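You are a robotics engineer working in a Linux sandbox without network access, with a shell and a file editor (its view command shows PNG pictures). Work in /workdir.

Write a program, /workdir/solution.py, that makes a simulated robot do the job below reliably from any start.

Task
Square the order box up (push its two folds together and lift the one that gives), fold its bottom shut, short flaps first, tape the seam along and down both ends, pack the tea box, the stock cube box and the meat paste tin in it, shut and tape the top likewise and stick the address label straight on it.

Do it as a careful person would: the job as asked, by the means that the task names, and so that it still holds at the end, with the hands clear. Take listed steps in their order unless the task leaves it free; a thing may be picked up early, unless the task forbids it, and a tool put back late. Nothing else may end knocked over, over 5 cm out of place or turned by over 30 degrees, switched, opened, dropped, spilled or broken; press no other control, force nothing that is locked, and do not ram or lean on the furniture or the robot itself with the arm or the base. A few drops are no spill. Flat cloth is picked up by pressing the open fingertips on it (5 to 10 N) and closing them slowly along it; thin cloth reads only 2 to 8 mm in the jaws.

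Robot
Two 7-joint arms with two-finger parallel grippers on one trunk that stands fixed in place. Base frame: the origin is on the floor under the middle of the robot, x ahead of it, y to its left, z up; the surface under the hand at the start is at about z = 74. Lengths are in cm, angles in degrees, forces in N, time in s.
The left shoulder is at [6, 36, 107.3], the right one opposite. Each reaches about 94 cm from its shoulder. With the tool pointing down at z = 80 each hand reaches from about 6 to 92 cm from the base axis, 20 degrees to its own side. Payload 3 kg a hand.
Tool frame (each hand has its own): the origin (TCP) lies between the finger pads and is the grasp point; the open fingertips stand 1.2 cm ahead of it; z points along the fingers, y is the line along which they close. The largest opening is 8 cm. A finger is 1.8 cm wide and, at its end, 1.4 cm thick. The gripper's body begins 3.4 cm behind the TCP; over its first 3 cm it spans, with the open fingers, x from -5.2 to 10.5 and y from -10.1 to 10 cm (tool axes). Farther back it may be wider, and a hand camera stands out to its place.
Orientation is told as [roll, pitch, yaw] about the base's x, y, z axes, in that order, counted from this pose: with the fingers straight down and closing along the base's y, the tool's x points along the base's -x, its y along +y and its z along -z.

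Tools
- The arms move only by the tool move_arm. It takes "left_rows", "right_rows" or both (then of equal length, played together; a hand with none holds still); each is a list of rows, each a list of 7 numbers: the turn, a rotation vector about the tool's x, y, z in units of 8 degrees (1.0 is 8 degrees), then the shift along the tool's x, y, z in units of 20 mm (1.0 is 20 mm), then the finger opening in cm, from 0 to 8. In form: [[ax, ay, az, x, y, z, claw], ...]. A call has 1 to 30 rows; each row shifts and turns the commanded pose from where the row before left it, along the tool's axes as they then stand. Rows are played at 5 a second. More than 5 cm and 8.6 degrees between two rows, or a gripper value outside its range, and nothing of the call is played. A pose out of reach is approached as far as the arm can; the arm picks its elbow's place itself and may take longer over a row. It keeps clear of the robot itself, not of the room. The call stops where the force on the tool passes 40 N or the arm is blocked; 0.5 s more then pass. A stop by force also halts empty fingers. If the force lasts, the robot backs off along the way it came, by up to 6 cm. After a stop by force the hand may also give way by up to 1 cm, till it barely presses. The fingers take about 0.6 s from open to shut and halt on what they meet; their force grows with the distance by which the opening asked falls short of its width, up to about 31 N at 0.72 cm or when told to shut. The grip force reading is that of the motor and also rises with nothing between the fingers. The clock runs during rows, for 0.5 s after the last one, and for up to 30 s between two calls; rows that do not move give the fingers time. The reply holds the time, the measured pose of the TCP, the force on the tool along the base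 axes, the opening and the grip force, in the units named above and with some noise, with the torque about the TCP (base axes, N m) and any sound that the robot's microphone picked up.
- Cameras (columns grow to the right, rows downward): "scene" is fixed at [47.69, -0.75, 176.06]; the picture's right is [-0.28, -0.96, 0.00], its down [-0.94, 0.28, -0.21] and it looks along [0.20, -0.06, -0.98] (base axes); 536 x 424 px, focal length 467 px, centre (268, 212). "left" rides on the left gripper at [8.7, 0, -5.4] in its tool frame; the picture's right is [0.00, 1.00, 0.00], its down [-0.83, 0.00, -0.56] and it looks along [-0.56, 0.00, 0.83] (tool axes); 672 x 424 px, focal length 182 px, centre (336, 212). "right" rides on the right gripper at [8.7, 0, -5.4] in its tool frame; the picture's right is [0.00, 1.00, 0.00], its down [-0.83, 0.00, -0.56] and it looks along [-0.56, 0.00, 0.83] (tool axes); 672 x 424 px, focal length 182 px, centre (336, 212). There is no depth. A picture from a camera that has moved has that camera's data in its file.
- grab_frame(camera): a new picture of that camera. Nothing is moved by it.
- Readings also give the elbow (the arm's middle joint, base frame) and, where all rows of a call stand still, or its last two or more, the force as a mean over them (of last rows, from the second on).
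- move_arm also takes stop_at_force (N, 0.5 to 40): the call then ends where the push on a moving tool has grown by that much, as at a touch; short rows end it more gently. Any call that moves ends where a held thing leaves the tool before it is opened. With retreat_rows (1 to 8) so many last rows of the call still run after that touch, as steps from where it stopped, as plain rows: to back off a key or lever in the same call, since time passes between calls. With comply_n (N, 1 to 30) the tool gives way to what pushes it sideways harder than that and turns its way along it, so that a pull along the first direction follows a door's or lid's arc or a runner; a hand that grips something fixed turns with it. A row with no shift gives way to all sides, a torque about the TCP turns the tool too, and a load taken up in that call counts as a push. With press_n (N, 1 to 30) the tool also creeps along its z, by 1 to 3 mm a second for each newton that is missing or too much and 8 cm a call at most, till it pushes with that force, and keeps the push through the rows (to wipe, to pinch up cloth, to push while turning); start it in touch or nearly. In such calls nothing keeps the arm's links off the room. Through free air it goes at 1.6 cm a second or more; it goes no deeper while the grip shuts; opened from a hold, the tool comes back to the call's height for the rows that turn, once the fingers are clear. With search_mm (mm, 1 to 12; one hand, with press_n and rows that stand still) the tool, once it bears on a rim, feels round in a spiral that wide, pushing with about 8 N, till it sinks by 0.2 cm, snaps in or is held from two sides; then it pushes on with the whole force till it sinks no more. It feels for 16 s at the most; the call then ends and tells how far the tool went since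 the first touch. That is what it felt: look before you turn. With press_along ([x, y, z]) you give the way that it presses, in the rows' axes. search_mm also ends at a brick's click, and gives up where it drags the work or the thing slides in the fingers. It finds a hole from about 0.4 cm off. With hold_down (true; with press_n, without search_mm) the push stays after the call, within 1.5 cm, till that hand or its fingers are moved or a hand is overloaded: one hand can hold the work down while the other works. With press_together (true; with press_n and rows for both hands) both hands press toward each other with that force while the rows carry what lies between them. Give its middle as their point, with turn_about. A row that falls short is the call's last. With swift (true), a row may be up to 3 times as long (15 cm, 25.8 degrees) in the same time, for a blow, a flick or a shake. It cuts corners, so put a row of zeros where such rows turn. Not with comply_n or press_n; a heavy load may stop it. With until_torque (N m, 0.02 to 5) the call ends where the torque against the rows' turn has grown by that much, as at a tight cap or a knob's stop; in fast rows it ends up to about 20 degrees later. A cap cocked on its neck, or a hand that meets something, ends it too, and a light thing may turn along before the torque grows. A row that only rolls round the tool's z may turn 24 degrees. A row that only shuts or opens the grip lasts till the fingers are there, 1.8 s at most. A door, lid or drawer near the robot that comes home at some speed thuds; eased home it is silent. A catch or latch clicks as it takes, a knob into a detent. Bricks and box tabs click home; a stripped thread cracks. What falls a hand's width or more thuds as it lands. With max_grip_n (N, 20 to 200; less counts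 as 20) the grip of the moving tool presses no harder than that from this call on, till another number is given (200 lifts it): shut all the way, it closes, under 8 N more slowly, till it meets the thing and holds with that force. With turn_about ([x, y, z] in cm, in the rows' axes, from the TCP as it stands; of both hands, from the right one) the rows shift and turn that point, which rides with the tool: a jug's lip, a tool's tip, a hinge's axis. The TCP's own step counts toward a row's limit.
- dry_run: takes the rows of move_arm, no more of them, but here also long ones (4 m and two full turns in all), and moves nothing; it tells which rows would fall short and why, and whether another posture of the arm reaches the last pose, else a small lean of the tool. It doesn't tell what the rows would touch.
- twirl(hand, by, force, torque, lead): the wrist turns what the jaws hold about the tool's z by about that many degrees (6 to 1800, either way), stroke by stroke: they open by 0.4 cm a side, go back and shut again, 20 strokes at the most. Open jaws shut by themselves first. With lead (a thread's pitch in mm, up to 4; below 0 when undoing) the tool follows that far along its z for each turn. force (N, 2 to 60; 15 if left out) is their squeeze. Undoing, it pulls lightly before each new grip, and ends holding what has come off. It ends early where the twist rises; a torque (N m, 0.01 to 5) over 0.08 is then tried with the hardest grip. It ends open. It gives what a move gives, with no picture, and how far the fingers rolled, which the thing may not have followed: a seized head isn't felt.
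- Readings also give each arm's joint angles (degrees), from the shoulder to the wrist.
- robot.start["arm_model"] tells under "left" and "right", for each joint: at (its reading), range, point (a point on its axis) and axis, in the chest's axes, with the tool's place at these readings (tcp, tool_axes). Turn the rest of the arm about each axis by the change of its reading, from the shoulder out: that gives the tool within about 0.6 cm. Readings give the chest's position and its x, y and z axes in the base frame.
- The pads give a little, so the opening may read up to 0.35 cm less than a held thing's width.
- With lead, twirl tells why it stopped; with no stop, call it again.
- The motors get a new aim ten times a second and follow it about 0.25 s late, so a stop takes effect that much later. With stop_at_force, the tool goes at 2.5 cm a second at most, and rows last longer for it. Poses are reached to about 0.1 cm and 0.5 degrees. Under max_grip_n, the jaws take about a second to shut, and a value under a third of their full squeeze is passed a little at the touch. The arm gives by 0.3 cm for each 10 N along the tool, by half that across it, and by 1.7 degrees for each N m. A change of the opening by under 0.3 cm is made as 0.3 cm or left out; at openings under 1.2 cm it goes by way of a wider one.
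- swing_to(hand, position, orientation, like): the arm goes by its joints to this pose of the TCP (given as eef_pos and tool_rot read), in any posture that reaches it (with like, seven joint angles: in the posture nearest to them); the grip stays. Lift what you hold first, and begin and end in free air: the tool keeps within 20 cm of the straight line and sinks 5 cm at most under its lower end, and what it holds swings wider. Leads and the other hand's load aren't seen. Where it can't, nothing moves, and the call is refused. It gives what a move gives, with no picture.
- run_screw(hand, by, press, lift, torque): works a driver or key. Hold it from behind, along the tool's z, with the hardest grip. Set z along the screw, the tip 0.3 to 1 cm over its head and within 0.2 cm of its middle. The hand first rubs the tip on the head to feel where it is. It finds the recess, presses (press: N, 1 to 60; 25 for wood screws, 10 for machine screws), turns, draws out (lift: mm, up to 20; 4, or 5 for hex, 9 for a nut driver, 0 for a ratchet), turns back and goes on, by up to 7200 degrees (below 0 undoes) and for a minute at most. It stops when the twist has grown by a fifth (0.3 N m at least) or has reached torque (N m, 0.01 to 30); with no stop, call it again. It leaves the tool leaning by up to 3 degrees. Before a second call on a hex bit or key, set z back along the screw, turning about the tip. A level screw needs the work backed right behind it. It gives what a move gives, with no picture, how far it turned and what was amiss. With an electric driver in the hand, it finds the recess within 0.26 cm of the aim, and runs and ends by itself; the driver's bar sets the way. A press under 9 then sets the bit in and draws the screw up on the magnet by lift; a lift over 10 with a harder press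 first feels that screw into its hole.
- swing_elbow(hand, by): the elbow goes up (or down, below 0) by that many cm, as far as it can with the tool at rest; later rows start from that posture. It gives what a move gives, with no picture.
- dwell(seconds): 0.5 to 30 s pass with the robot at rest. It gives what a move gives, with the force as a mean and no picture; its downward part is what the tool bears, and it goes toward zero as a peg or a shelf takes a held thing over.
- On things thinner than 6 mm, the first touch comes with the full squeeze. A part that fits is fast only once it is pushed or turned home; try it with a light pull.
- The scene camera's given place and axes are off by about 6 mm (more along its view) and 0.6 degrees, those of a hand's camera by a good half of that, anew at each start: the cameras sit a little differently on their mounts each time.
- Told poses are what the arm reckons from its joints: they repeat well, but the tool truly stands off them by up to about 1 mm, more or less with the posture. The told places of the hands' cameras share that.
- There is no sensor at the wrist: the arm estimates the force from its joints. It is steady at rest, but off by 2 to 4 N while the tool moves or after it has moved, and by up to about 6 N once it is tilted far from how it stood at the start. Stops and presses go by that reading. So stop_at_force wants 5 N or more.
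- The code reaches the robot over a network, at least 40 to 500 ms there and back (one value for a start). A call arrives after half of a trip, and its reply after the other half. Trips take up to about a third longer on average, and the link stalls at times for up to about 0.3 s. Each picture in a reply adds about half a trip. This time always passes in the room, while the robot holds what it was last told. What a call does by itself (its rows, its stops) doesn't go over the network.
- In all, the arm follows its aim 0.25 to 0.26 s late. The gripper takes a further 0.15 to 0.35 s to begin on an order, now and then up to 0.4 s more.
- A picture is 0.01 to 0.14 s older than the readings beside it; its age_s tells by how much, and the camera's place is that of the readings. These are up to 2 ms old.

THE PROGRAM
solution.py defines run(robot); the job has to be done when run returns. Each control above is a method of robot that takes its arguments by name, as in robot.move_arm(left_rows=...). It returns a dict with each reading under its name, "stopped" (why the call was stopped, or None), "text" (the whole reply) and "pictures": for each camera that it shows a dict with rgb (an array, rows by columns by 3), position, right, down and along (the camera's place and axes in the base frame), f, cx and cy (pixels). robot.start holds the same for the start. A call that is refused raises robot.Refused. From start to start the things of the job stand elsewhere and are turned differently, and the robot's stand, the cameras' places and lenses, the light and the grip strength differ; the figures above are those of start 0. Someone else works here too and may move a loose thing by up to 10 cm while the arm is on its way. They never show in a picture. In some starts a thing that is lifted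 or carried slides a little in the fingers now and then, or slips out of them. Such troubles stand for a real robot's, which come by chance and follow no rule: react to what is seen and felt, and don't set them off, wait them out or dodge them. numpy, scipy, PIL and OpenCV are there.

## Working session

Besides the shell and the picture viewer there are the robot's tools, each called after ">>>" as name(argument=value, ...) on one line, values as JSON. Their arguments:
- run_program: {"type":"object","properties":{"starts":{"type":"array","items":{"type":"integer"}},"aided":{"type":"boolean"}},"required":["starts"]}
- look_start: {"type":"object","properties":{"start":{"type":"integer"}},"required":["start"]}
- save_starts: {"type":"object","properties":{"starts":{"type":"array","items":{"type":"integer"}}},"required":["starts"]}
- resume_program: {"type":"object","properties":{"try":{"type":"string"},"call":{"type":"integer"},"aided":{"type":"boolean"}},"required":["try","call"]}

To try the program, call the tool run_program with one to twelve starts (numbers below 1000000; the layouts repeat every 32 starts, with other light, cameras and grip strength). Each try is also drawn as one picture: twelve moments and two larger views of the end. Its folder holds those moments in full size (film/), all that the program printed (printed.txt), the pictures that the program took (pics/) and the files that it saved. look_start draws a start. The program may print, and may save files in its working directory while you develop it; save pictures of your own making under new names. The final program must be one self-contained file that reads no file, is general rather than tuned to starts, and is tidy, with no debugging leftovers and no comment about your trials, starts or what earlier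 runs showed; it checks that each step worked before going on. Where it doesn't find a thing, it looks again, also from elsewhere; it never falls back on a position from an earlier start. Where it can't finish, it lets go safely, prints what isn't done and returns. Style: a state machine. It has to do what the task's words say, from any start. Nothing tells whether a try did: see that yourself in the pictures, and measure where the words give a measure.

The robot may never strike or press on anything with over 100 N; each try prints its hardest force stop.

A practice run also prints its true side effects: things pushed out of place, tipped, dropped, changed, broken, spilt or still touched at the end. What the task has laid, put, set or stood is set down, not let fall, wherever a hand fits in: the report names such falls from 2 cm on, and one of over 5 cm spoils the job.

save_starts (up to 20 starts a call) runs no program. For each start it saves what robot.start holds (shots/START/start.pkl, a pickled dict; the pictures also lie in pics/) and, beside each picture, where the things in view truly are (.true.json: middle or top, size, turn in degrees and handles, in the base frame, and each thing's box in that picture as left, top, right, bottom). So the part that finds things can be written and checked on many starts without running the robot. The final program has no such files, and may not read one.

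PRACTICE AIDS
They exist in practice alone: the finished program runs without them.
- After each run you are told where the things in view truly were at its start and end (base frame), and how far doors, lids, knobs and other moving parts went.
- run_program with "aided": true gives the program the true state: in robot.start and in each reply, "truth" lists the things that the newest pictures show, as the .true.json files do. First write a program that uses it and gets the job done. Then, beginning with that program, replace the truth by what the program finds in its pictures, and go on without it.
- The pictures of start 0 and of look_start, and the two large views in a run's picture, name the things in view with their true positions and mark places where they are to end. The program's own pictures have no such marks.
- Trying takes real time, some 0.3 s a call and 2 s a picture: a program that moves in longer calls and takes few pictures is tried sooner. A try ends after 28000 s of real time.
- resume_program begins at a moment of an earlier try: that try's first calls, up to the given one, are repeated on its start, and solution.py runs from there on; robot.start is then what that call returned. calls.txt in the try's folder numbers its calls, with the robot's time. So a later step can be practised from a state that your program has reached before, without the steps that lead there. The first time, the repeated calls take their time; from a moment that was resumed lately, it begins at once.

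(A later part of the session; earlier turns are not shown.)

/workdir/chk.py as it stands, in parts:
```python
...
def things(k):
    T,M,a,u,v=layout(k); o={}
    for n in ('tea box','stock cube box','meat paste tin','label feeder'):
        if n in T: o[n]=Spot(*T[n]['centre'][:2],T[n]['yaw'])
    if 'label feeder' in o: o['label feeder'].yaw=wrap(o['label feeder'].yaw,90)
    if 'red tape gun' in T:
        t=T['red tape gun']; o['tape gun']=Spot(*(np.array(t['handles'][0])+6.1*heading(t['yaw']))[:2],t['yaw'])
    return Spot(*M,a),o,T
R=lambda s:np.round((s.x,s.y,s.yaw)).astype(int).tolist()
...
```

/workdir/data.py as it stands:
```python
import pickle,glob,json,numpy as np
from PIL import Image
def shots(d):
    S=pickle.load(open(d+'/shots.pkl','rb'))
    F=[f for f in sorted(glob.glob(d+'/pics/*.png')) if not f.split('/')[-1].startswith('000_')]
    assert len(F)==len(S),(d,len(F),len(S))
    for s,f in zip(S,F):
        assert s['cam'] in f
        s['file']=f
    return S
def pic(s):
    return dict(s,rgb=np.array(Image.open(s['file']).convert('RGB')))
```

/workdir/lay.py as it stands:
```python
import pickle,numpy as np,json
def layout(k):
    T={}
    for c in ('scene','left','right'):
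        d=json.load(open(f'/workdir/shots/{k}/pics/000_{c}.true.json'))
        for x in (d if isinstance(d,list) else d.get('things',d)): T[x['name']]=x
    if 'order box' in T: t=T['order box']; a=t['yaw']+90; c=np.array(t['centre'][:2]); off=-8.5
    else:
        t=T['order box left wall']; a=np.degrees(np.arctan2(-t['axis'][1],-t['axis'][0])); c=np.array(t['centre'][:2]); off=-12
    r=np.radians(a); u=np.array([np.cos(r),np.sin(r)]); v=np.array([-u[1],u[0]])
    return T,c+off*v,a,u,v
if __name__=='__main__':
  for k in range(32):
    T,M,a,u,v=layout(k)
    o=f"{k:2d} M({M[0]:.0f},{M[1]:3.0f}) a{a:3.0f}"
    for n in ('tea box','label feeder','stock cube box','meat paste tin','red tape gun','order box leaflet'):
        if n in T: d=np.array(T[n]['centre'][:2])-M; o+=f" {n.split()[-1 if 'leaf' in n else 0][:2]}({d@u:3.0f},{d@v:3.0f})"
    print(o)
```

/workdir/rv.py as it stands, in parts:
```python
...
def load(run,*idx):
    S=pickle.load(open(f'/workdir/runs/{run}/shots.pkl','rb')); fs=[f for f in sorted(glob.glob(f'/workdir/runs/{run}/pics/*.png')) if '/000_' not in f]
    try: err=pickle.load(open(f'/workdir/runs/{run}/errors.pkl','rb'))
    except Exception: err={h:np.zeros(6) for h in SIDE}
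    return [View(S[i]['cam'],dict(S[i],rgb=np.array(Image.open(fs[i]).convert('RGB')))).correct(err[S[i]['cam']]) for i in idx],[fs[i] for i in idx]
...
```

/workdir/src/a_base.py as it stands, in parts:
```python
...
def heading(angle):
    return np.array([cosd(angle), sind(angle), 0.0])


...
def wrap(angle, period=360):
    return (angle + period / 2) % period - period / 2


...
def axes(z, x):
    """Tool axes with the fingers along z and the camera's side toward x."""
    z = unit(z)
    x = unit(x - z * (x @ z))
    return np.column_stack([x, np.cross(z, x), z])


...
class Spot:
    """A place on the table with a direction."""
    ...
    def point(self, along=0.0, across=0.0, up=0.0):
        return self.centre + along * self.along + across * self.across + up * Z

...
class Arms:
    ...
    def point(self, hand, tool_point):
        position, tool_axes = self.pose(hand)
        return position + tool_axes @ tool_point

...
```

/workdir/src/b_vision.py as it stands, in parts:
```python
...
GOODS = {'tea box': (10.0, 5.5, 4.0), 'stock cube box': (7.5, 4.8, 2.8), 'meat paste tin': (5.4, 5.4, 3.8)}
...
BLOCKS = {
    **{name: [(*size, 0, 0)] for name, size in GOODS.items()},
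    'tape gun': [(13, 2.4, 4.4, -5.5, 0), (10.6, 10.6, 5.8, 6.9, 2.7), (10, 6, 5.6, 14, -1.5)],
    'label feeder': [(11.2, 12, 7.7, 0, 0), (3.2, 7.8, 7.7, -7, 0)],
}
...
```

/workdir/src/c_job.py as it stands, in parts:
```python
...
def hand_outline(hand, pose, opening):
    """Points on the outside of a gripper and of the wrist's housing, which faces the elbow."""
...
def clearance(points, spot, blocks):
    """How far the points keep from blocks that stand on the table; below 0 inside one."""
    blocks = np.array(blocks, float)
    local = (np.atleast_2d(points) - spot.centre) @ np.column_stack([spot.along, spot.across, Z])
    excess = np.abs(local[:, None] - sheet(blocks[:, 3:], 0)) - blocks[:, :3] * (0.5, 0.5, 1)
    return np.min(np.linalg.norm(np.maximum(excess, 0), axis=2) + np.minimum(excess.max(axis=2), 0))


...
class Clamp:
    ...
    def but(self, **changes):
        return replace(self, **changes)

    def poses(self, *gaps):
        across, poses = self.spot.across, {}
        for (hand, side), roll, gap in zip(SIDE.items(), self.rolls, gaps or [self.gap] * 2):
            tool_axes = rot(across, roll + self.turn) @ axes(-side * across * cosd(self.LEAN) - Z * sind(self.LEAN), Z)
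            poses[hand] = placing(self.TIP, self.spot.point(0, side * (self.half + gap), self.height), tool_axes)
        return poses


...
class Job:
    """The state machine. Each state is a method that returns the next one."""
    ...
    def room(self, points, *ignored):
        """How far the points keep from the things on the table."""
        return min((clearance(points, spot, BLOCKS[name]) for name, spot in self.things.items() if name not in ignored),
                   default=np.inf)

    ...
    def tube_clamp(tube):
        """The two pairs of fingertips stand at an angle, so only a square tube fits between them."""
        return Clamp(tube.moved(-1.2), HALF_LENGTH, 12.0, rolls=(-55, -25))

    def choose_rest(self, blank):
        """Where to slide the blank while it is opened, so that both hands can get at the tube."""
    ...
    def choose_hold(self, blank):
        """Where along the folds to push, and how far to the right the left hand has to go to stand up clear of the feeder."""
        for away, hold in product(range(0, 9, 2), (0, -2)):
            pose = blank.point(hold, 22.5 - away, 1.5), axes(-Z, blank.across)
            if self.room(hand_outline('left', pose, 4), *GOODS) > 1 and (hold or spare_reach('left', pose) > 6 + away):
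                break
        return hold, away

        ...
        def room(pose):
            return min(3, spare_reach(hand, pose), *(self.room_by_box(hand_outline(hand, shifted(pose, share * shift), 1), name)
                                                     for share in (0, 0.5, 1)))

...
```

```bash
cd /workdir; sed -n '/== square/,/== fold_short/p' runs/085_start41/log.txt | cut -c1-300 | grep -v things | head -80
```

```text
== square call 36 t28
37 t29 l[49.0,19.8,39.0] F[0,0,-1] w8.00 r[49.0,-24.2,39.0] F[0,0,0] w8.00  
   BOX p24 flat -> flat[69.0,-2.1,2.4] [0.9,1.0][0.37,0.24] err[-0.2,0.3,-0.6] lw2 ([68.8, 6.1, 74.2], -87.0, 0)
40 t34 l[68.1,17.3,16.7] F[0,1,0] w4.00 r[69.9,-21.5,17.1] F[0,-1,1] w4.00  
   BOX p26 flat -> flat[69.1,-2.4,2.6] [0.85,0.91] err[-0.1,-0.0,-0.4] lw2 ([68.8, 6.1, 74.2], -87.0, 0)
43 t36 l[68.3,17.2,6.5] F[-1,1,0] w4.00 r[69.7,-21.4,6.9] F[0,-1,0] w4.00  
44 t40 l[68.2,20.1,1.5] F[0,0,-1] w4.00 r[69.8,-24.3,1.9] F[1,0,0] w4.00  
45 t44 l[68.3,19.2,1.5] F[-2,17,2] w4.01 r[69.8,-23.4,3.3] F[1,-16,0] w3.99  
46 t50 l[70.4,17.3,10.1] F[1,5,-1] w4.00 r[67.8,-18.1,14.3] F[1,-8,5] w4.00  
47 t56 l[70.1,10.5,17.8] F[0,10,2] w4.01 r[67.9,-9.8,18.3] F[1,-2,2] w4.01  
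48 t60 l[70.4,13.5,1.5] F[0,5,2] w4.00 r[67.2,-17.2,18.3] F[-1,-3,9] w4.00  
49 t64 l[70.8,17.6,4.4] F[-2,0,0] w4.00 r[66.8,-20.6,20.9] F[0,0,-1] w4.00  
50 t65 l[70.7,17.6,18.4] F[0,0,-2] w4.00 r[66.5,-23.6,23.0] F[-1,0,-1] w4.00  
51 t66 l[70.7,17.6,26.0] F[-1,0,-1] w4.00 r[66.5,-23.6,26.1] F[-1,0,-1] w4.00  
== stand_on_end call 51 t66
52 t70 l[49.0,15.6,39.0] F[0,1,-1] w8.00 r[49.0,-28.5,38.9] F[-1,-1,0] w8.00  
   BOX p28 lying -> lying[68.5,-5.9,-5.4] [0.7,0.81][0.12,0.42][0.15,0.31] err[-0.1,0.3,0.6] lw63 ([69.0, -2.1, 74.2], -96.0, 0)
55 t75 l[69.4,10.8,28.9] F[0,6,-1] w4.50 r[65.7,-25.5,28.4] F[-4,2,1] w4.50  
56 t78 l[69.4,9.8,11.1] F[0,6,-2] w4.50 q[4,48,4,98,93,76,-22] r[65.8,-24.5,10.7] F[-4,1,0] w4.50 q[-4,41,-4,111,90,80,4] stopped in row 10 (left hand): the force on the tool passed its limit at 40 N (the readings are from after the stop); the commanded pose is now the measured one 
SETBACK a hand met something beside the tube
57 t80 l[69.4,9.8,11.2] F[0,7,-2] w6.00  
58 t81 r[65.8,-24.5,10.8] F[-4,1,0] w6.00  
59 t83 l[69.4,9.9,33.8] F[0,6,-2] w6.00 r[65.7,-24.6,33.8] F[-3,1,-2] w6.00  
== stand_on_end call 59 t83
60 t86 l[49.0,16.2,39.0] F[-1,0,-1] w8.00 r[49.1,-27.9,39.0] F[0,0,0] w8.00  
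   BOX p30 lying -> lying[68.5,-5.9,-5.4] [0.74,0.81][0.11,0.41][0.25,0.18] err[-0.1,0.2,0.6] lw63 ([69.0, -2.1, 74.2], -96.0, 0)
63 t93 l[69.4,10.7,28.4] F[0,7,-2] w4.50 r[65.6,-25.5,28.4] F[-3,1,-1] w4.50  
64 t96 l[69.3,9.6,11.1] F[2,5,-2] w4.50 q[3,48,5,98,93,75,-21] r[65.7,-24.6,11.1] F[-3,1,0] w4.50 q[-4,40,-3,111,89,80,4] stopped in row 10 (left hand): the force on the tool passed its limit at 40 N (the readings are from after the stop); the commanded pose is now the measured one 
SETBACK a hand met something beside the tube
65 t98 l[69.3,9.7,11.3] F[0,6,-3] w6.00  
66 t99 r[65.7,-24.6,11.1] F[-3,2,0] w6.00  
67 t101 l[69.3,9.8,33.8] F[0,6,-4] w6.00 r[65.7,-24.6,33.8] F[-4,2,0] w6.00  
== stand_on_end call 67 t101
68 t105 l[48.9,16.2,39.0] F[-1,0,-1] w8.00 r[49.0,-28.0,39.0] F[0,0,0] w8.00  
   BOX p32 lying -> lying[68.5,-5.9,-5.4] [0.7,0.81][0.11,0.41][0.25,0.19] err[-0.1,0.2,0.6] lw63 ([69.0, -2.1, 74.2], -96.0, 0)
71 t112 l[69.5,10.8,28.5] F[-1,8,-1] w4.50 r[65.7,-25.3,28.5] F[-3,1,0] w4.50  
72 t114 l[69.5,9.8,11.2] F[0,6,-4] w4.50 q[3,48,5,98,93,75,-22] r[65.7,-24.4,11.0] F[-2,2,0] w4.50 q[-4,40,-3,111,89,80,4] stopped in row 10 (left hand): the force on the tool passed its limit at 40 N (the readings are from after the stop); the commanded pose is now the measured one 
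SETBACK a hand met something beside the tube
73 t116 l[69.4,9.8,11.2] F[0,8,-4] w6.00  
74 t117 r[65.7,-24.3,11.1] F[-2,2,0] w6.00  
75 t120 l[69.4,9.9,33.9] F[-1,6,-2] w6.00 r[65.8,-24.5,33.8] F[-4,2,-1] w6.00  
== stand_on_end call 75 t120
76 t123 l[49.0,16.2,39.0] F[-2,0,0] w8.00 r[48.9,-27.8,39.1] F[0,0,-1] w8.00  
   BOX p34 lying -> lying[68.5,-5.9,-5.4] [0.7,0.81][0.1,0.42][0.26,0.17] err[-0.1,0.2,0.6] lw63 ([69.0, -2.1, 74.2], -96.0, 0)
79 t130 l[69.5,10.8,28.7] F[1,7,-4] w4.50 r[65.8,-25.4,28.4] F[-2,1,-1] w4.50  
80 t133 l[69.4,9.7,11.2] F[1,7,-2] w4.50 q[2,49,6,98,92,75,-22] r[65.8,-24.5,10.9] F[-2,1,0] w4.50 q[-4,40,-3,111,90,80,4] stopped in row 10 (left hand): the force on the tool passed its limit at 40 N (the readings are from after the stop); the commanded pose is now the measured one 
SETBACK a hand met something beside the tube
81 t134 l[69.4,9.7,11.2] F[0,7,-3] w6.00  
82 t136 r[65.8,-24.5,10.9] F[-2,1,0] w6.00  
83 t138 l[69.4,9.8,33.9] F[0,7,-2] w6.00 r[65.8,-24.5,33.9] F[-3,1,-2] w6.00  
== stand_on_end call 83 t138
84 t141 l[49.1,16.2,38.9] F[0,1,-1] w8.00 r[49.1,-27.9,38.9] F[0,-1,0] w8.00  
   BOX p36 lying -> lying[68.5,-5.9,-5.4] [0.74,0.81][0.12,0.42][0.26,0.17] err[-0.1,0.2,0.6] lw63 ([69.0, -2.1, 74.2], -96.0, 0)
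87 t147 l[69.4,10.8,28.6] F[-1,7,-4] w4.50 r[65.7,-25.5,28.5] F[-3,1,-1] w4.50  
88 t151 l[69.4,9.6,10.7] F[2,4,7] w4.50 r[65.8,-24.5,10.3] F[-3,1,0] w4.50  
89 t154 l[69.2,7.9,11.4] F[0,13,-3] w4.52 r[66.4,-19.5,11.6] F[-4,-4,1] w4.52  
90 t155 l[69.2,7.8,11.8] F[1,14,-4] w4.51 r[66.4,-19.5,11.8] F[-4,-7,-1] w4.52  
91 t156 l[69.2,7.9,11.7] F[1,15,-4] w4.51 r[66.4,-19.4,11.8] F[-4,-9,-1] w4.52  
92 t157 l[69.2,7.9,12.9] F[1,14,-4] w4.51 r[66.4,-19.4,13.0] F[-4,-6,-2] w4.52  
93 t158 l[69.3,7.9,12.9] F[1,15,-4] w4.51 r[66.4,-19.4,13.0] F[-4,-7,-2] w4.52  
94 t159 l[69.3,7.9,12.9] F[1,15,-4] w4.51 r[66.4,-19.4,13.0] F[-4,-7,-2] w4.52  
95 t160 l[69.2,7.8,12.8] F[1,17,-4] w4.51 r[66.4,-19.4,13.0] F[-5,-8,-2] w4.52  
96 t164 l[65.0,10.5,21.2] F[0,18,-3] w4.51 r[64.7,-16.9,21.8] F[-4,-11,-1] w4.51  
97 t165 l[65.0,10.5,17.1] F[2,16,-3] w4.51 r[64.7,-16.9,17.7] F[-4,-9,1] w4.51  
98 t169 l[64.9,12.4,14.2] F[0,6,-2] w4.50 r[64.6,-19.0,14.7] F[-4,3,1] w4.50  
99 t171 l[64.8,18.5,33.4] F[0,6,-2] w4.50 r[64.6,-24.9,33.8] F[-2,1,0] w4.50  
== fold_short_flaps call 99 t171
```

```bash
cd /workdir; python - <<'E'
exec(open('chk.py').read().split("if __name__")[0])
import pickle
for k,run,call in ((9,'085_start41',51),(19,'085_start51',36)):
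    b,th,T=things(k); j=Job.__new__(Job); j.things=th; j.upright=False; j.blank=b; j.bumps=Counter()
    rest=j.choose_rest(b); print(k,R(b),'rest',R(rest),'hold',j.choose_hold(b),{n:R(s) for n,s in th.items()})
    if k==9:
        tube=Spot(68.5,-5.9,-5.4); P=j.tube_clamp(tube).but(height=10.7).poses(2,5)
        pts=hand_outline('left',P['left'],4.5)
        for n in th: print(n,round(clearance(pts,th[n],BLOCKS[n]),2))
        print(np.round(pts[np.argsort(pts[:,2])[:8]]-[0,0,74],1))
E
grep things runs/085_start41/log.txt | head -9 | cut -c1-90; cat kin.py | head -40
```

```text
9 [69, -2, 3] rest [69, 0, -5] hold (0, 0) {'tea box': [64, 26, 160], 'stock cube box': [81, -26, 6], 'meat paste tin': [61, -27, -90], 'label feeder': [83, 34, 31], 'tape gun': [68, -42, -4]}
tea box 1.81
stock cube box 34.53
meat paste tin 33.55
label feeder 3.84
tape gun 42.55
[[65.1 14.   1.3]
 [64.6 20.5  2.1]
 [66.6 13.9  3.4]
 [61.5 13.4  3.8]
 [66.  20.4  4.2]
 [61.  20.   4.6]
 [68.  13.7  5.4]
 [63.  13.3  5.8]]
19 [74, -9, 0] rest [74, -9, 0] hold (-2, 2) {'tea box': [66, 32, -16], 'stock cube box': [79, -36, 12], 'meat paste tin': [67, -35, -43], 'label feeder': [82, 28, 0]}
   things tea[0.88,0.94]err[0.2,-0.0,0.9] stock[0.9,0.95]err[-0.4,0.2,-1.8] meat[1.0,1.0]e
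   things tea[0.86,0.9]err[0.2,-0.0,0.8] stock[0.0,1.0]err[-0.4,0.1,-0.9] meat[0.0,1.0]err
   things tea[0.86,0.88]err[0.2,-0.1,0.4] stock[0.0,0.92]err[-0.5,0.1,-0.7] meat[0.0,1.0]e
   things tea[0.86,0.88]err[0.2,-0.0,0.6] stock[0.0,0.92]err[-0.5,0.1,-0.7] meat[0.0,1.0]e
   things tea[0.86,0.91]err[0.2,-0.1,0.6] stock[0.0,0.92]err[-0.5,0.1,-0.7] meat[0.0,1.0]e
   things tea[0.86,0.9]err[0.2,-0.1,0.6] stock[0.0,0.99]err[-0.5,0.1,-0.9] meat[0.0,1.0]er
   things tea[0.88,0.44]err[0.2,-0.1,1.0] stock[0.0,0.92]err[-0.5,0.1,-2.0] meat[0.0,1.0]e
   things tea[0.89,0.46]err[0.2,-0.1,0.5] stock[0.0,0.93]err[-0.6,0.1,-1.7] meat[0.0,1.0]e
   things tea[0.89,0.44]err[0.2,-0.1,1.0] stock[0.08,0.9]err[-0.5,0.1,-6.0] meat[0.0,1.0]e
import pickle,numpy as np
from scipy.spatial.transform import Rotation as Rot
from scipy.optimize import least_squares
exec(open('/workdir/lib1.py').read())
S=pickle.load(open('/workdir/shots/2/start.pkl','rb'))
class Arm:
    def __init__(s,h):
        m=S['arm_model'][h]; s.at=np.array(m['at']); s.lo,s.hi=np.array(m['range']).T; s.pt=np.array(m['point'])+[0,0,107.3]; s.ax=np.array(m['axis']); s.ax/=np.linalg.norm(s.ax,axis=1)[:,None]
        s.tcp=np.array(m['tcp'])+[0,0,107.3]; s.R=R0.copy(); s.h=h
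    def fk(s,q,jac=False):
        R=np.eye(3); t=np.zeros(3); P=[]; A=[]
        for i in range(7):
            P.append(R@s.pt[i]+t); A.append(R@s.ax[i])
            Q=Rot.from_rotvec(s.ax[i]*np.radians(q[i]-s.at[i])).as_matrix()
            t=t+R@(s.pt[i]-Q@s.pt[i]); R=R@Q
        p=R@s.tcp+t; P=np.array(P); A=np.array(A)
        if jac: return p,R@s.R,np.vstack([np.cross(A,p-P).T,20*A.T]),P
        return p,R@s.R
    def ik(s,pose,q,n=60,null=.15):
        q=np.array(q,float); mid=(s.lo+s.hi)/2; half=(s.hi-s.lo)/2
        for i in range(n):
            p,R,J,P=s.fk(q,True); e=np.r_[pose[0]-p,20*Rot.from_matrix(pose[1]@R.T).as_rotvec()]
            Ji=J.T@np.linalg.inv(J@J.T+.5*np.eye(6)); x=(q-mid)/half
            d=Ji@e+(np.eye(7)-Ji@J)@(-null*x**5)*(i<n-8)
            d*=min(1,.25/np.abs(d).max()); q=np.clip(q+np.degrees(d),s.lo,s.hi)
        return q,np.linalg.norm(e)
    def margin(s,q): return np.minimum(q-s.lo,s.hi-q).min()
ARM={h:Arm(h) for h in HANDS}
def track(h,poses,q):
    out=[]
    for P in poses:
        q,e=ARM[h].ik(P,q,30); out.append((q.round().astype(int).tolist(),round(e,1)))
    return out
if __name__=='__main__':
    print(ARM['right'].fk([-20, 59, 13, 24, 11, 123, 5])[0])
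    for Mx,My,yaw in ((67,-6,0),(67,-6,-15),(62,-6,0),(67,-14,-10),(72,-10,-20)):
        M=np.array([Mx,My,74.]); e=head(yaw); l=np.cross(Z,e); print(Mx,My,yaw)
        G=lambda x,z,t: at(M+x*e+z*Z,rot(l,-t)@frame(l,x=Z),[-19.2,-3.3,0])
        path=[G(15,22,0),G(13.6,12.5,0),G(12,20,0),G(0,20,0),G(-12,20,0),G(-13.6,18,30),G(-13.6,15,60),G(-13.6,12,70),G(-13.6,12,35)]
        for r in track('right',path,[-12,44,9,94,83,89,42])[1::2]: print('   ',r)
```

```bash
cd /workdir; ls runs/085_start41/film runs/085_start51/film; cat mont.py | head -20; cat crop.py
```

```text
runs/085_start41/film:
00_0s.png
01_40s.png
02_70s.png
03_105s.png
04_155s.png
05_201s.png
06_280s.png
07_349s.png
08_488s.png
09_680s.png
10_755s.png
11_844s.png

runs/085_start51/film:
00_0s.png
01_22s.png
02_39s.png
03_58s.png
04_80s.png
05_98s.png
06_133s.png
07_161s.png
08_190s.png
09_235s.png
10_284s.png
11_324s.png
import sys,cv2,numpy as np
from data import *
def mont(ims,out='v/a.png',nc=4,sc=1.0):
    ims=[cv2.resize(i,None,fx=sc,fy=sc,interpolation=cv2.INTER_AREA if sc<1 else cv2.INTER_CUBIC) for i in ims]
    h=max(i.shape[0] for i in ims); w=max(i.shape[1] for i in ims); nr=-(-len(ims)//nc)
    W=np.zeros((h*nr,w*nc,3),np.uint8)
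    for k,i in enumerate(ims): W[k//nc*h:k//nc*h+i.shape[0],k%nc*w:k%nc*w+i.shape[1]]=i
    cv2.imwrite(out,W[...,::-1])
if __name__=='__main__':
    S=shots(sys.argv[1]); ims=[]
    for i in map(int,sys.argv[2].split(',')):
        im=pic(S[i])['rgb'][:380].copy(); cv2.putText(im,f"{i} {S[i]['tag'][-18:]}",(5,370),0,.7,(255,255,0),2); ims.append(im)
    mont(ims,nc=int(sys.argv[3]),sc=float(sys.argv[4]))
import sys,cv2,numpy as np
from data import *
from mont import mont
# crop.py dir:idx:x0,y0,x1,y1 ... scale ncols
ims=[]
for a in sys.argv[1:-2]:
    d,i,*b=a.split(':'); S=shots('runs/'+d); im=pic(S[int(i)])['rgb']
    if b: x0,y0,x1,y1=map(int,b[0].split(',')); im=im[y0:y1,x0:x1]
    ims.append(im[::-1,::-1].copy())
mont(ims,nc=int(sys.argv[-1]),sc=float(sys.argv[-2]))
```

```bash
cd /workdir; python - <<'E'
from PIL import Image
fs=['runs/085_start41/film/04_155s.png','runs/085_start51/film/04_80s.png','runs/085_start51/film/03_58s.png','runs/085_start51/film/06_133s.png']
ims=[Image.open(f) for f in fs]; print(ims[0].size)
w,h=ims[0].size
o=Image.new('RGB',(1280,960))
for k,i in enumerate(ims): o.paste(i.crop((int(w*.25),int(h*.1),int(w*.85),int(h*.67))).resize((640,480),Image.LANCZOS),(640*(k%2),480*(k//2)))
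o.save('v/a.png')
E
```

```text
(640, 400)
```

View /workdir/v/a.png

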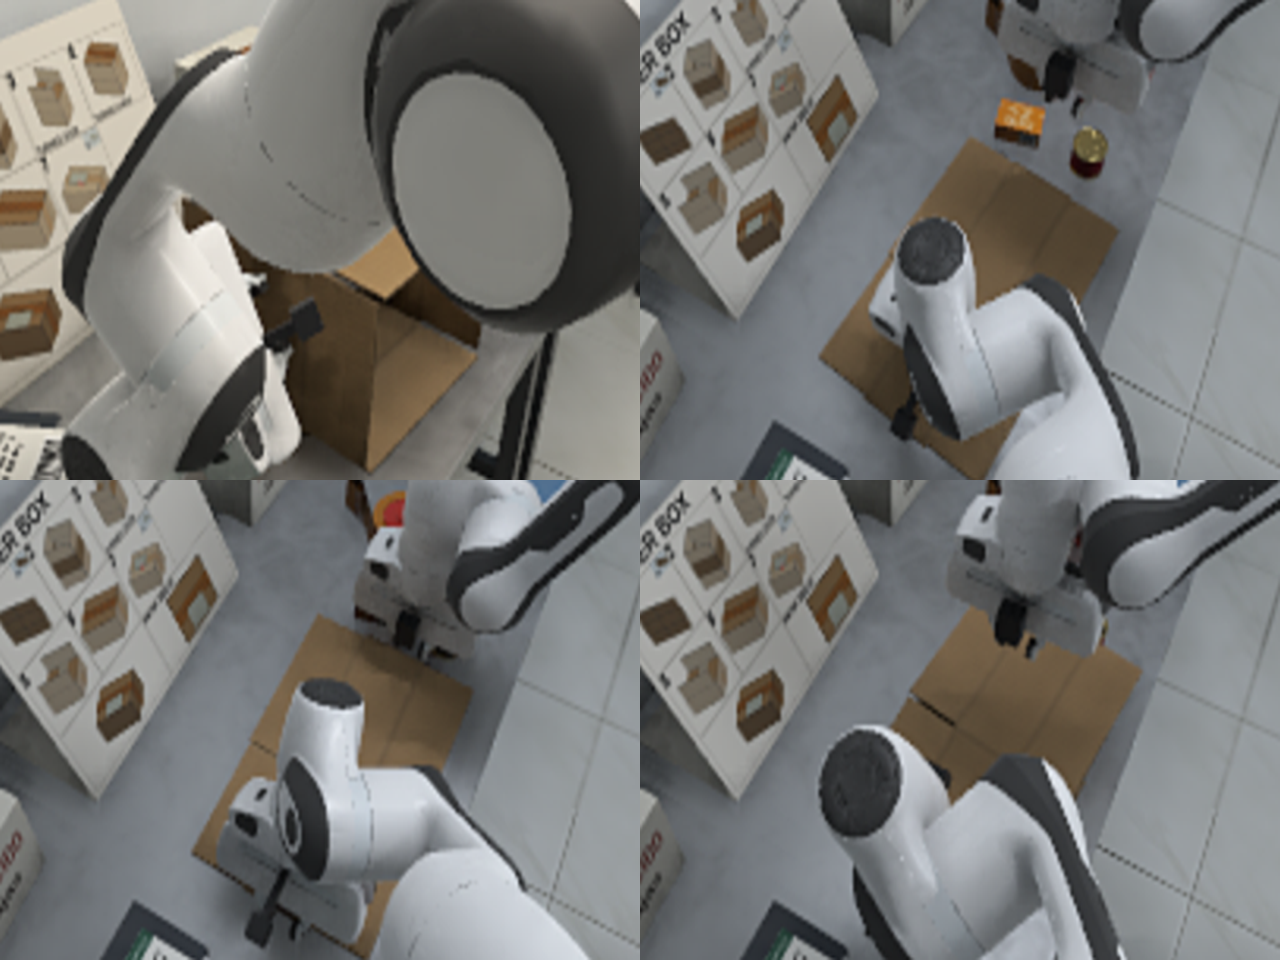

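```bash
cd /workdir; for d in runs/085_* runs/075_*; do echo -n "$(basename $d) "; sed -n '/== stand_on_end/,/== fold_short/p' $d/log.txt | grep -v "things\|BOX\|==" | grep -m1 "l\[[0-9.-]*,[0-9.-]*,1[01]\.[0-9]\]" | cut -c1-110; done
```

```text
085_start34 56 t102 l[65.8,5.3,10.3] F[-2,-1,1] w4.49 r[70.6,-28.7,10.1] F[1,-1,2] w4.49  
085_start41 56 t78 l[69.4,9.8,11.1] F[0,6,-2] w4.50 q[4,48,4,98,93,76,-22] r[65.8,-24.5,10.7] F[-4,1,0] w4.50 q[-4,41,-4,1
085_start43 56 t90 l[63.8,0.0,10.3] F[1,2,-1] w4.51 r[60.9,-34.4,10.2] F[1,-4,0] w4.51  
085_start50 56 t91 l[66.3,-1.4,10.2] F[-1,1,2] w4.51 r[69.7,-35.5,10.2] F[1,-1,-1] w4.51  
085_start51 085_start52 56 t83 l[66.7,-9.9,10.2] F[-4,1,-4] w4.48 r[67.7,-44.5,10.3] F[-2,1,0] w4.48  
085_start53 56 t103 l[67.9,5.8,10.3] F[0,-6,-1] w4.50 r[67.7,-28.5,10.2] F[-1,-1,-1] w4.50  
085_start54 56 t77 l[64.0,0.7,10.5] F[1,-2,-2] w4.49 r[67.9,-33.2,10.2] F[2,-2,0] w4.49  
085_start56 56 t91 l[59.3,6.9,10.3] F[-1,0,2] w4.51 r[66.0,-26.8,10.3] F[1,1,-1] w4.51  
085_start58 56 t80 l[62.9,5.7,10.4] F[0,5,5] w4.49 r[62.6,-28.7,10.1] F[2,-2,3] w4.49  
085_start59 56 t82 l[64.4,-0.5,10.3] F[-2,-2,0] w4.50 r[67.9,-34.6,10.1] F[2,1,0] w4.50  
085_start60 56 t75 l[69.2,-2.3,10.4] F[3,3,-1] w4.46 r[62.4,-36.3,10.2] F[-4,1,2] w4.51  
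075_start40 56 t88 l[72.8,-9.4,10.3] F[0,-1,0] w4.48 r[72.5,-43.9,10.2] F[3,-6,-1] w4.48  
075_start42 56 t82 l[64.1,0.6,10.2] F[0,1,2] w4.48 r[59.3,-33.3,10.2] F[0,0,3] w4.50  
075_start44 56 t78 l[55.1,-11.0,10.3] F[0,2,0] w4.51 r[57.9,-45.3,10.2] F[0,0,1] w4.51  
075_start46 56 t78 l[65.6,14.2,10.4] F[0,0,0] w4.49 r[64.5,-20.0,10.2] F[-4,-2,0] w4.49  
075_start47 57 t98 l[72.7,7.4,10.4] F[-3,1,2] w4.50 r[73.0,-26.9,10.2] F[0,1,2] w4.45  
075_start48 56 t80 l[70.8,-5.9,10.3] F[-2,0,3] w4.51 r[70.1,-40.1,10.1] F[-1,-2,-1] w4.51  
075_start55 67 t102 l[65.5,-6.0,10.3] F[-3,-4,-3] w4.51 r[67.4,-40.2,10.2] F[-4,-1,1] w4.48  
075_start57 63 t86 l[58.8,9.0,10.7] F[1,0,0] w2.98 r[62.6,-29.2,11.0] F[-1,-2,0] w3.04  
075_start61 57 t80 l[71.5,-2.1,10.3] F[1,-1,0] w4.51 r[68.9,-36.2,10.1] F[1,1,3] w4.51  
075_start63 56 t76 l[62.4,11.8,10.3] F[-2,1,2] w4.51 r[65.4,-22.4,10.1] F[-3,0,-2] w4.51  
```

```bash
cd /workdir; for d in runs/085_* runs/076_*; do echo "$(basename $d) $(sed -n '/== square/,/== stand_on/p' $d/log.txt | grep -v "things\|BOX\|==" | tail -7 | head -4 | awk '{print $3,$4,$5,$6,$7}' | tr '\n' '|' | cut -c1-330)"; done
```

```text
085_start34 l[63.5,16.5,1.5] F[-4,19,4] w4.02 r[72.1,-25.2,3.5] F[4,-16,-2]|l[65.3,13.1,11.5] F[-2,4,-2] w4.02 r[70.3,-21.5,14.3] F[2,-6,4]|l[66.4,6.2,17.8] F[-3,6,7] w4.02 r[69.1,-14.0,18.4] F[0,-3,1]|l[65.9,9.2,1.5] F[0,4,3] w4.02 r[70.1,-21.4,18.4] F[1,-1,8]|
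085_start41 l[68.3,19.2,1.5] F[-2,17,2] w4.01 r[69.8,-23.4,3.3] F[1,-16,0]|l[70.4,17.3,10.1] F[1,5,-1] w4.00 r[67.8,-18.1,14.3] F[1,-8,5]|l[70.1,10.5,17.8] F[0,10,2] w4.01 r[67.9,-9.8,18.3] F[1,-2,2]|l[70.4,13.5,1.5] F[0,5,2] w4.00 r[67.2,-17.2,18.3] F[-1,-3,9]|
085_start43 l[64.1,9.6,1.5] F[-1,17,4] w4.01 r[63.1,-33.0,3.3] F[2,-17,0]|l[65.0,7.7,10.1] F[1,8,2] w4.00 r[62.4,-27.8,14.3] F[1,-9,5]|l[64.7,1.0,17.9] F[0,9,7] w4.00 r[62.7,-19.5,18.4] F[0,-3,3]|l[64.9,3.8,1.5] F[1,4,5] w4.00 r[62.1,-27.0,18.4] F[-1,-3,10]|
085_start50 l[66.0,10.4,1.6] F[-2,15,4] w4.00 r[69.8,-32.0,3.5] F[3,-16,1]|l[66.2,6.7,11.5] F[0,3,0] w4.00 r[69.4,-28.1,14.3] F[2,-5,4]|l[66.8,-0.4,17.5] F[1,0,0] w4.00 r[68.7,-20.6,18.4] F[1,0,2]|l[66.5,2.6,1.4] F[-1,0,3] w3.98 r[69.4,-27.9,18.4] F[4,-1,6]|
085_start51 l[73.4,9.2,4.5] F[0,0,-1] w3.00 r[69.7,-29.3,14.5] F[-1,-1,-1]|l[72.1,10.7,16.8] F[-1,-1,0] w3.00 r[72.5,-15.2,17.2] F[1,-3,1]|l[72.2,7.8,17.4] F[-2,0,0] w3.00 r[72.4,-12.3,18.3] F[-2,-2,-1]|l[72.1,11.0,1.3] F[1,0,3] w3.00 r[72.6,-19.6,18.1] F[1,0,0]|
085_start52 l[64.2,1.4,1.5] F[-6,18,5] w4.00 r[71.0,-40.7,3.4] F[2,-16,2]|l[66.8,-1.9,10.9] F[-1,5,-1] w4.00 r[68.4,-37.2,14.3] F[1,-6,6]|l[67.4,-8.9,17.8] F[-4,7,2] w4.00 r[67.7,-29.4,18.4] F[0,-2,3]|l[67.3,-5.9,1.6] F[-2,5,3] w4.00 r[68.0,-36.9,18.4] F[0,-4,8]|
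085_start53 l[68.8,16.9,1.8] F[-2,16,5] w4.00 r[68.5,-25.3,3.4] F[-1,-19,0]|l[68.6,13.6,9.0] F[-1,3,-2] w4.00 r[68.5,-22.8,16.8] F[0,-3,0]|l[68.6,6.7,17.8] F[-3,4,4] w4.00 r[68.4,-13.7,18.4] F[-2,-3,3]|l[68.6,9.6,1.4] F[-1,2,1] w4.00 r[68.4,-21.0,18.4] F[-1,-2,10]|
085_start54 l[63.5,12.6,1.5] F[-4,18,3] w4.01 r[68.1,-29.8,3.4] F[4,-18,0]|l[63.8,8.8,11.3] F[0,5,-2] w4.01 r[67.8,-26.0,14.3] F[1,-8,5]|l[64.7,1.9,17.6] F[0,7,5] w4.01 r[66.9,-18.4,18.4] F[2,-2,2]|l[64.4,4.9,1.4] F[1,3,3] w4.01 r[67.7,-25.8,18.4] F[1,-1,10]|
085_start56 l[57.9,18.4,1.6] F[-5,18,5] w4.00 r[66.2,-23.4,3.4] F[2,-18,0]|l[58.5,14.7,11.5] F[-1,5,1] w4.00 r[65.5,-19.6,14.4] F[1,-7,4]|l[59.9,8.0,17.8] F[-2,7,7] w4.00 r[63.9,-12.1,18.4] F[1,-2,2]|l[59.3,10.8,1.4] F[-1,2,3] w4.00 r[65.4,-19.3,18.4] F[2,0,7]|
085_start58 l[63.7,17.1,1.9] F[-2,18,2] w4.01 r[63.3,-25.1,3.4] F[-2,-19,0]|l[63.5,13.8,9.0] F[0,2,-4] w4.01 r[63.3,-22.7,16.7] F[0,-3,-2]|l[63.6,6.8,17.9] F[0,10,6] w4.01 r[63.3,-13.5,18.3] F[1,-4,0]|l[63.5,9.8,1.5] F[1,4,3] w4.01 r[63.4,-21.0,18.4] F[0,-2,8]|
085_start59 l[59.6,10.1,1.6] F[-8,19,6] w4.00 r[72.5,-30.4,3.5] F[6,-15,1]|l[63.6,7.6,10.2] F[-2,5,-1] w4.00 r[68.6,-27.5,14.3] F[0,-5,5]|l[65.0,0.5,17.8] F[-2,5,5] w4.00 r[67.1,-19.8,18.3] F[1,-1,3]|l[64.7,3.4,1.5] F[0,3,4] w4.00 r[67.8,-27.2,18.4] F[-1,-3,9]|
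085_start60 l[69.9,8.8,1.7] F[3,16,3] w3.01 r[61.5,-32.5,3.3] F[-3,-16,-2]|l[68.9,4.5,6.9] F[0,1,-2] w3.01 r[61.7,-31.9,16.2] F[0,-3,-2]|l[68.0,-1.2,18.0] F[0,11,6] w3.01 r[63.8,-21.3,18.3] F[1,-2,3]|l[68.5,1.7,1.5] F[1,6,4] w3.01 r[62.4,-28.5,18.3] F[0,-3,10]|
076_start57 l[63.7,6.9,1.8] F[-1,16,6] w4.00 r[63.6,-35.3,3.4] F[0,-21,0]|l[62.1,3.5,8.9] F[1,2,-2] w4.00 r[65.2,-32.8,16.7] F[-1,-5,0]|l[62.2,-3.4,17.9] F[-1,6,6] w4.00 r[65.0,-23.7,18.4] F[2,-5,4]|l[61.7,-0.4,1.5] F[2,2,4] w4.00 r[66.0,-31.0,18.4] F[0,-5,10]|
```

```bash
cd /workdir; cat > t1.py <<'E'
exec(open('chk.py').read().split("if __name__")[0])
for k in range(32):
    b,th,T=things(k); j=Job.__new__(Job); j.things=th; j.upright=False; j.blank=b; j.bumps=Counter()
    if 'label feeder' not in th:
        t=T['address label']; a=wrap(t['yaw']+90,180); th['label feeder']=Spot(*(np.array(t['centre'])+2.6*heading(a))[:2],a)
    h=j.choose_hold(b)
    if h==(0,0): continue
    rel=lambda s:np.round([(s.centre-b.centre)@b.along,(s.centre-b.centre)@b.across,wrap(s.yaw-b.yaw,180)]).astype(int).tolist()
    r=[round(j.room(hand_outline('left',(b.point(-d,22.5,1.5),axes(-Z,b.across)),4),*GOODS),1) for d in range(-12,13,2)]
    print(k,R(b),h,'feeder',rel(th['label feeder']),'tea',rel(th['tea box'])[:2],'cube',rel(th['stock cube box'])[:2],'tin',rel(th['meat paste tin'])[:2],'\n     ',*r)
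E
python t1.py
```

```text
5 [72, -5, 9] (-2, 8) feeder [7, 29, 3] tea [12, 45] cube [7, -27] tin [-9, -26] 
      -1.6 -1.6 -1.6 -1.6 -1.6 -1.6 -1.5 -1.5 -1.6 -1.6 -0.1 0.3 0.9
8 [74, -19, 0] (-2, 2) feeder [9, 37, 0] tea [-9, 29] cube [8, -25] tin [-8, -25] 
      -1.6 -1.6 -1.6 -1.6 -1.6 -0.5 0.1 0.5 2.5 4.5 6.4 7.0 8.0
10 [64, -9, 0] (0, 2) feeder [9, 37, 0] tea [-3, 31] cube [2, -28] tin [-8, -27] 
      -1.6 -1.6 -1.6 -1.6 -1.6 -0.5 0.1 0.5 2.5 4.5 6.4 7.0 8.0
13 [68, 1, 0] (0, 2) feeder [9, 37, 0] tea [-13, 42] cube [12, -25] tin [-9, -28] 
      -1.6 -1.6 -1.6 -1.6 -1.6 -0.5 0.1 0.5 2.5 4.5 6.4 7.0 8.0
14 [66, 5, -2] (0, 2) feeder [14, 31, -6] tea [-1, 29] cube [15, -26] tin [4, -27] 
      -1.6 -1.6 -1.1 -1.6 -0.2 0.0 0.3 0.5 2.1 3.2 4.4 6.0 7.8
15 [74, -4, 0] (0, 2) feeder [9, 37, 0] tea [16, 25] cube [11, -25] tin [0, -27] 
      -1.6 -1.6 -1.6 -1.6 -1.6 -0.5 0.1 0.5 2.5 4.5 6.4 7.0 8.0
19 [74, -9, 0] (-2, 2) feeder [9, 37, 0] tea [-8, 41] cube [5, -26] tin [-7, -26] 
      -1.6 -1.6 -1.6 -1.6 -1.6 -0.5 0.1 0.5 2.5 4.5 6.4 7.0 8.0
21 [68, -4, 0] (0, 2) feeder [9, 37, 0] tea [-9, 40] cube [-4, -25] tin [-15, -27] 
      -1.6 -1.6 -1.6 -1.6 -1.6 -0.5 0.1 0.5 2.5 4.5 6.4 7.0 8.0
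23 [67, -20, 7] (-2, 4) feeder [12, 30, 26] tea [-11, 30] cube [2, -27] tin [-12, -28] 
      -1.6 -1.6 -1.6 -1.6 -1.2 -1.2 -1.6 -0.6 -1.0 0.8 2.6 4.4 6.2
25 [64, -14, 0] (0, 2) feeder [9, 37, 0] tea [3, 25] cube [9, -25] tin [-9, -28] 
      -1.6 -1.6 -1.6 -1.6 -1.6 -0.5 0.1 0.5 2.5 4.5 6.4 7.0 8.0
26 [64, -4, 0] (0, 2) feeder [9, 37, 0] tea [-7, 30] cube [2, -28] tin [-8, -25] 
      -1.6 -1.6 -1.6 -1.6 -1.6 -0.5 0.1 0.5 2.5 4.5 6.4 7.0 8.0
28 [68, -12, -11] (-2, 4) feeder [7, 36, 37] tea [-14, 36] cube [9, -25] tin [-5, -29] 
      -1.5 -1.6 -1.6 -1.6 -1.6 -1.5 -1.0 -0.9 0.7 2.3 3.0 3.8 5.3
29 [72, -11, 0] (-2, 8) feeder [-1, 31, 17] tea [-13, 33] cube [2, -25] tin [-6, -23] 
      1.1 0.5 -0.0 -1.4 -1.6 -1.6 -1.6 -1.6 -1.6 -1.6 -0.9 -1.0 -0.1
31 [64, 2, 6] (-2, 2) feeder [11, 30, -6] tea [-8, 35] cube [-11, -33] tin [9, -32] 
      -1.6 -1.6 -1.6 -1.6 -1.5 -1.3 -1.1 -0.8 -0.6 1.1 1.9 3.0 4.7
```

```bash
cd /workdir; python - <<'E'
import pickle
S=pickle.load(open('shots/2/start.pkl','rb'))
for h in ('left','right'): print(S['arm_model'][h]['range'][-1],S['arm_model'][h]['at'],S[h+'_tool_rot'])
from PIL import Image
a=Image.open('runs/085_start51/film/00_0s.png'); b=Image.open('runs/084_start102/film/01_39s.png') ; c=Image.open('runs/085_start51/film/07_161s.png'); d=Image.open('start0/pics/000_scene.png')
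o=Image.new('RGB',(1280,824)); o.paste(a,(0,0)); o.paste(b,(640,0)); o.paste(c,(0,400)); o.paste(d,(640,400)); o.save('v/a.png')
E
```

```text
[-209.0, 119.0] [10.49, 6.03, 4.62, 114.99, -0.58, 59.02, 15.37] [0.0, 0.0, 0.0]
[-209.0, 119.0] [9.4, 1.36, 4.6, 114.51, -0.17, 64.18, 14.08] [-0.1, 0.0, 0.0]
```

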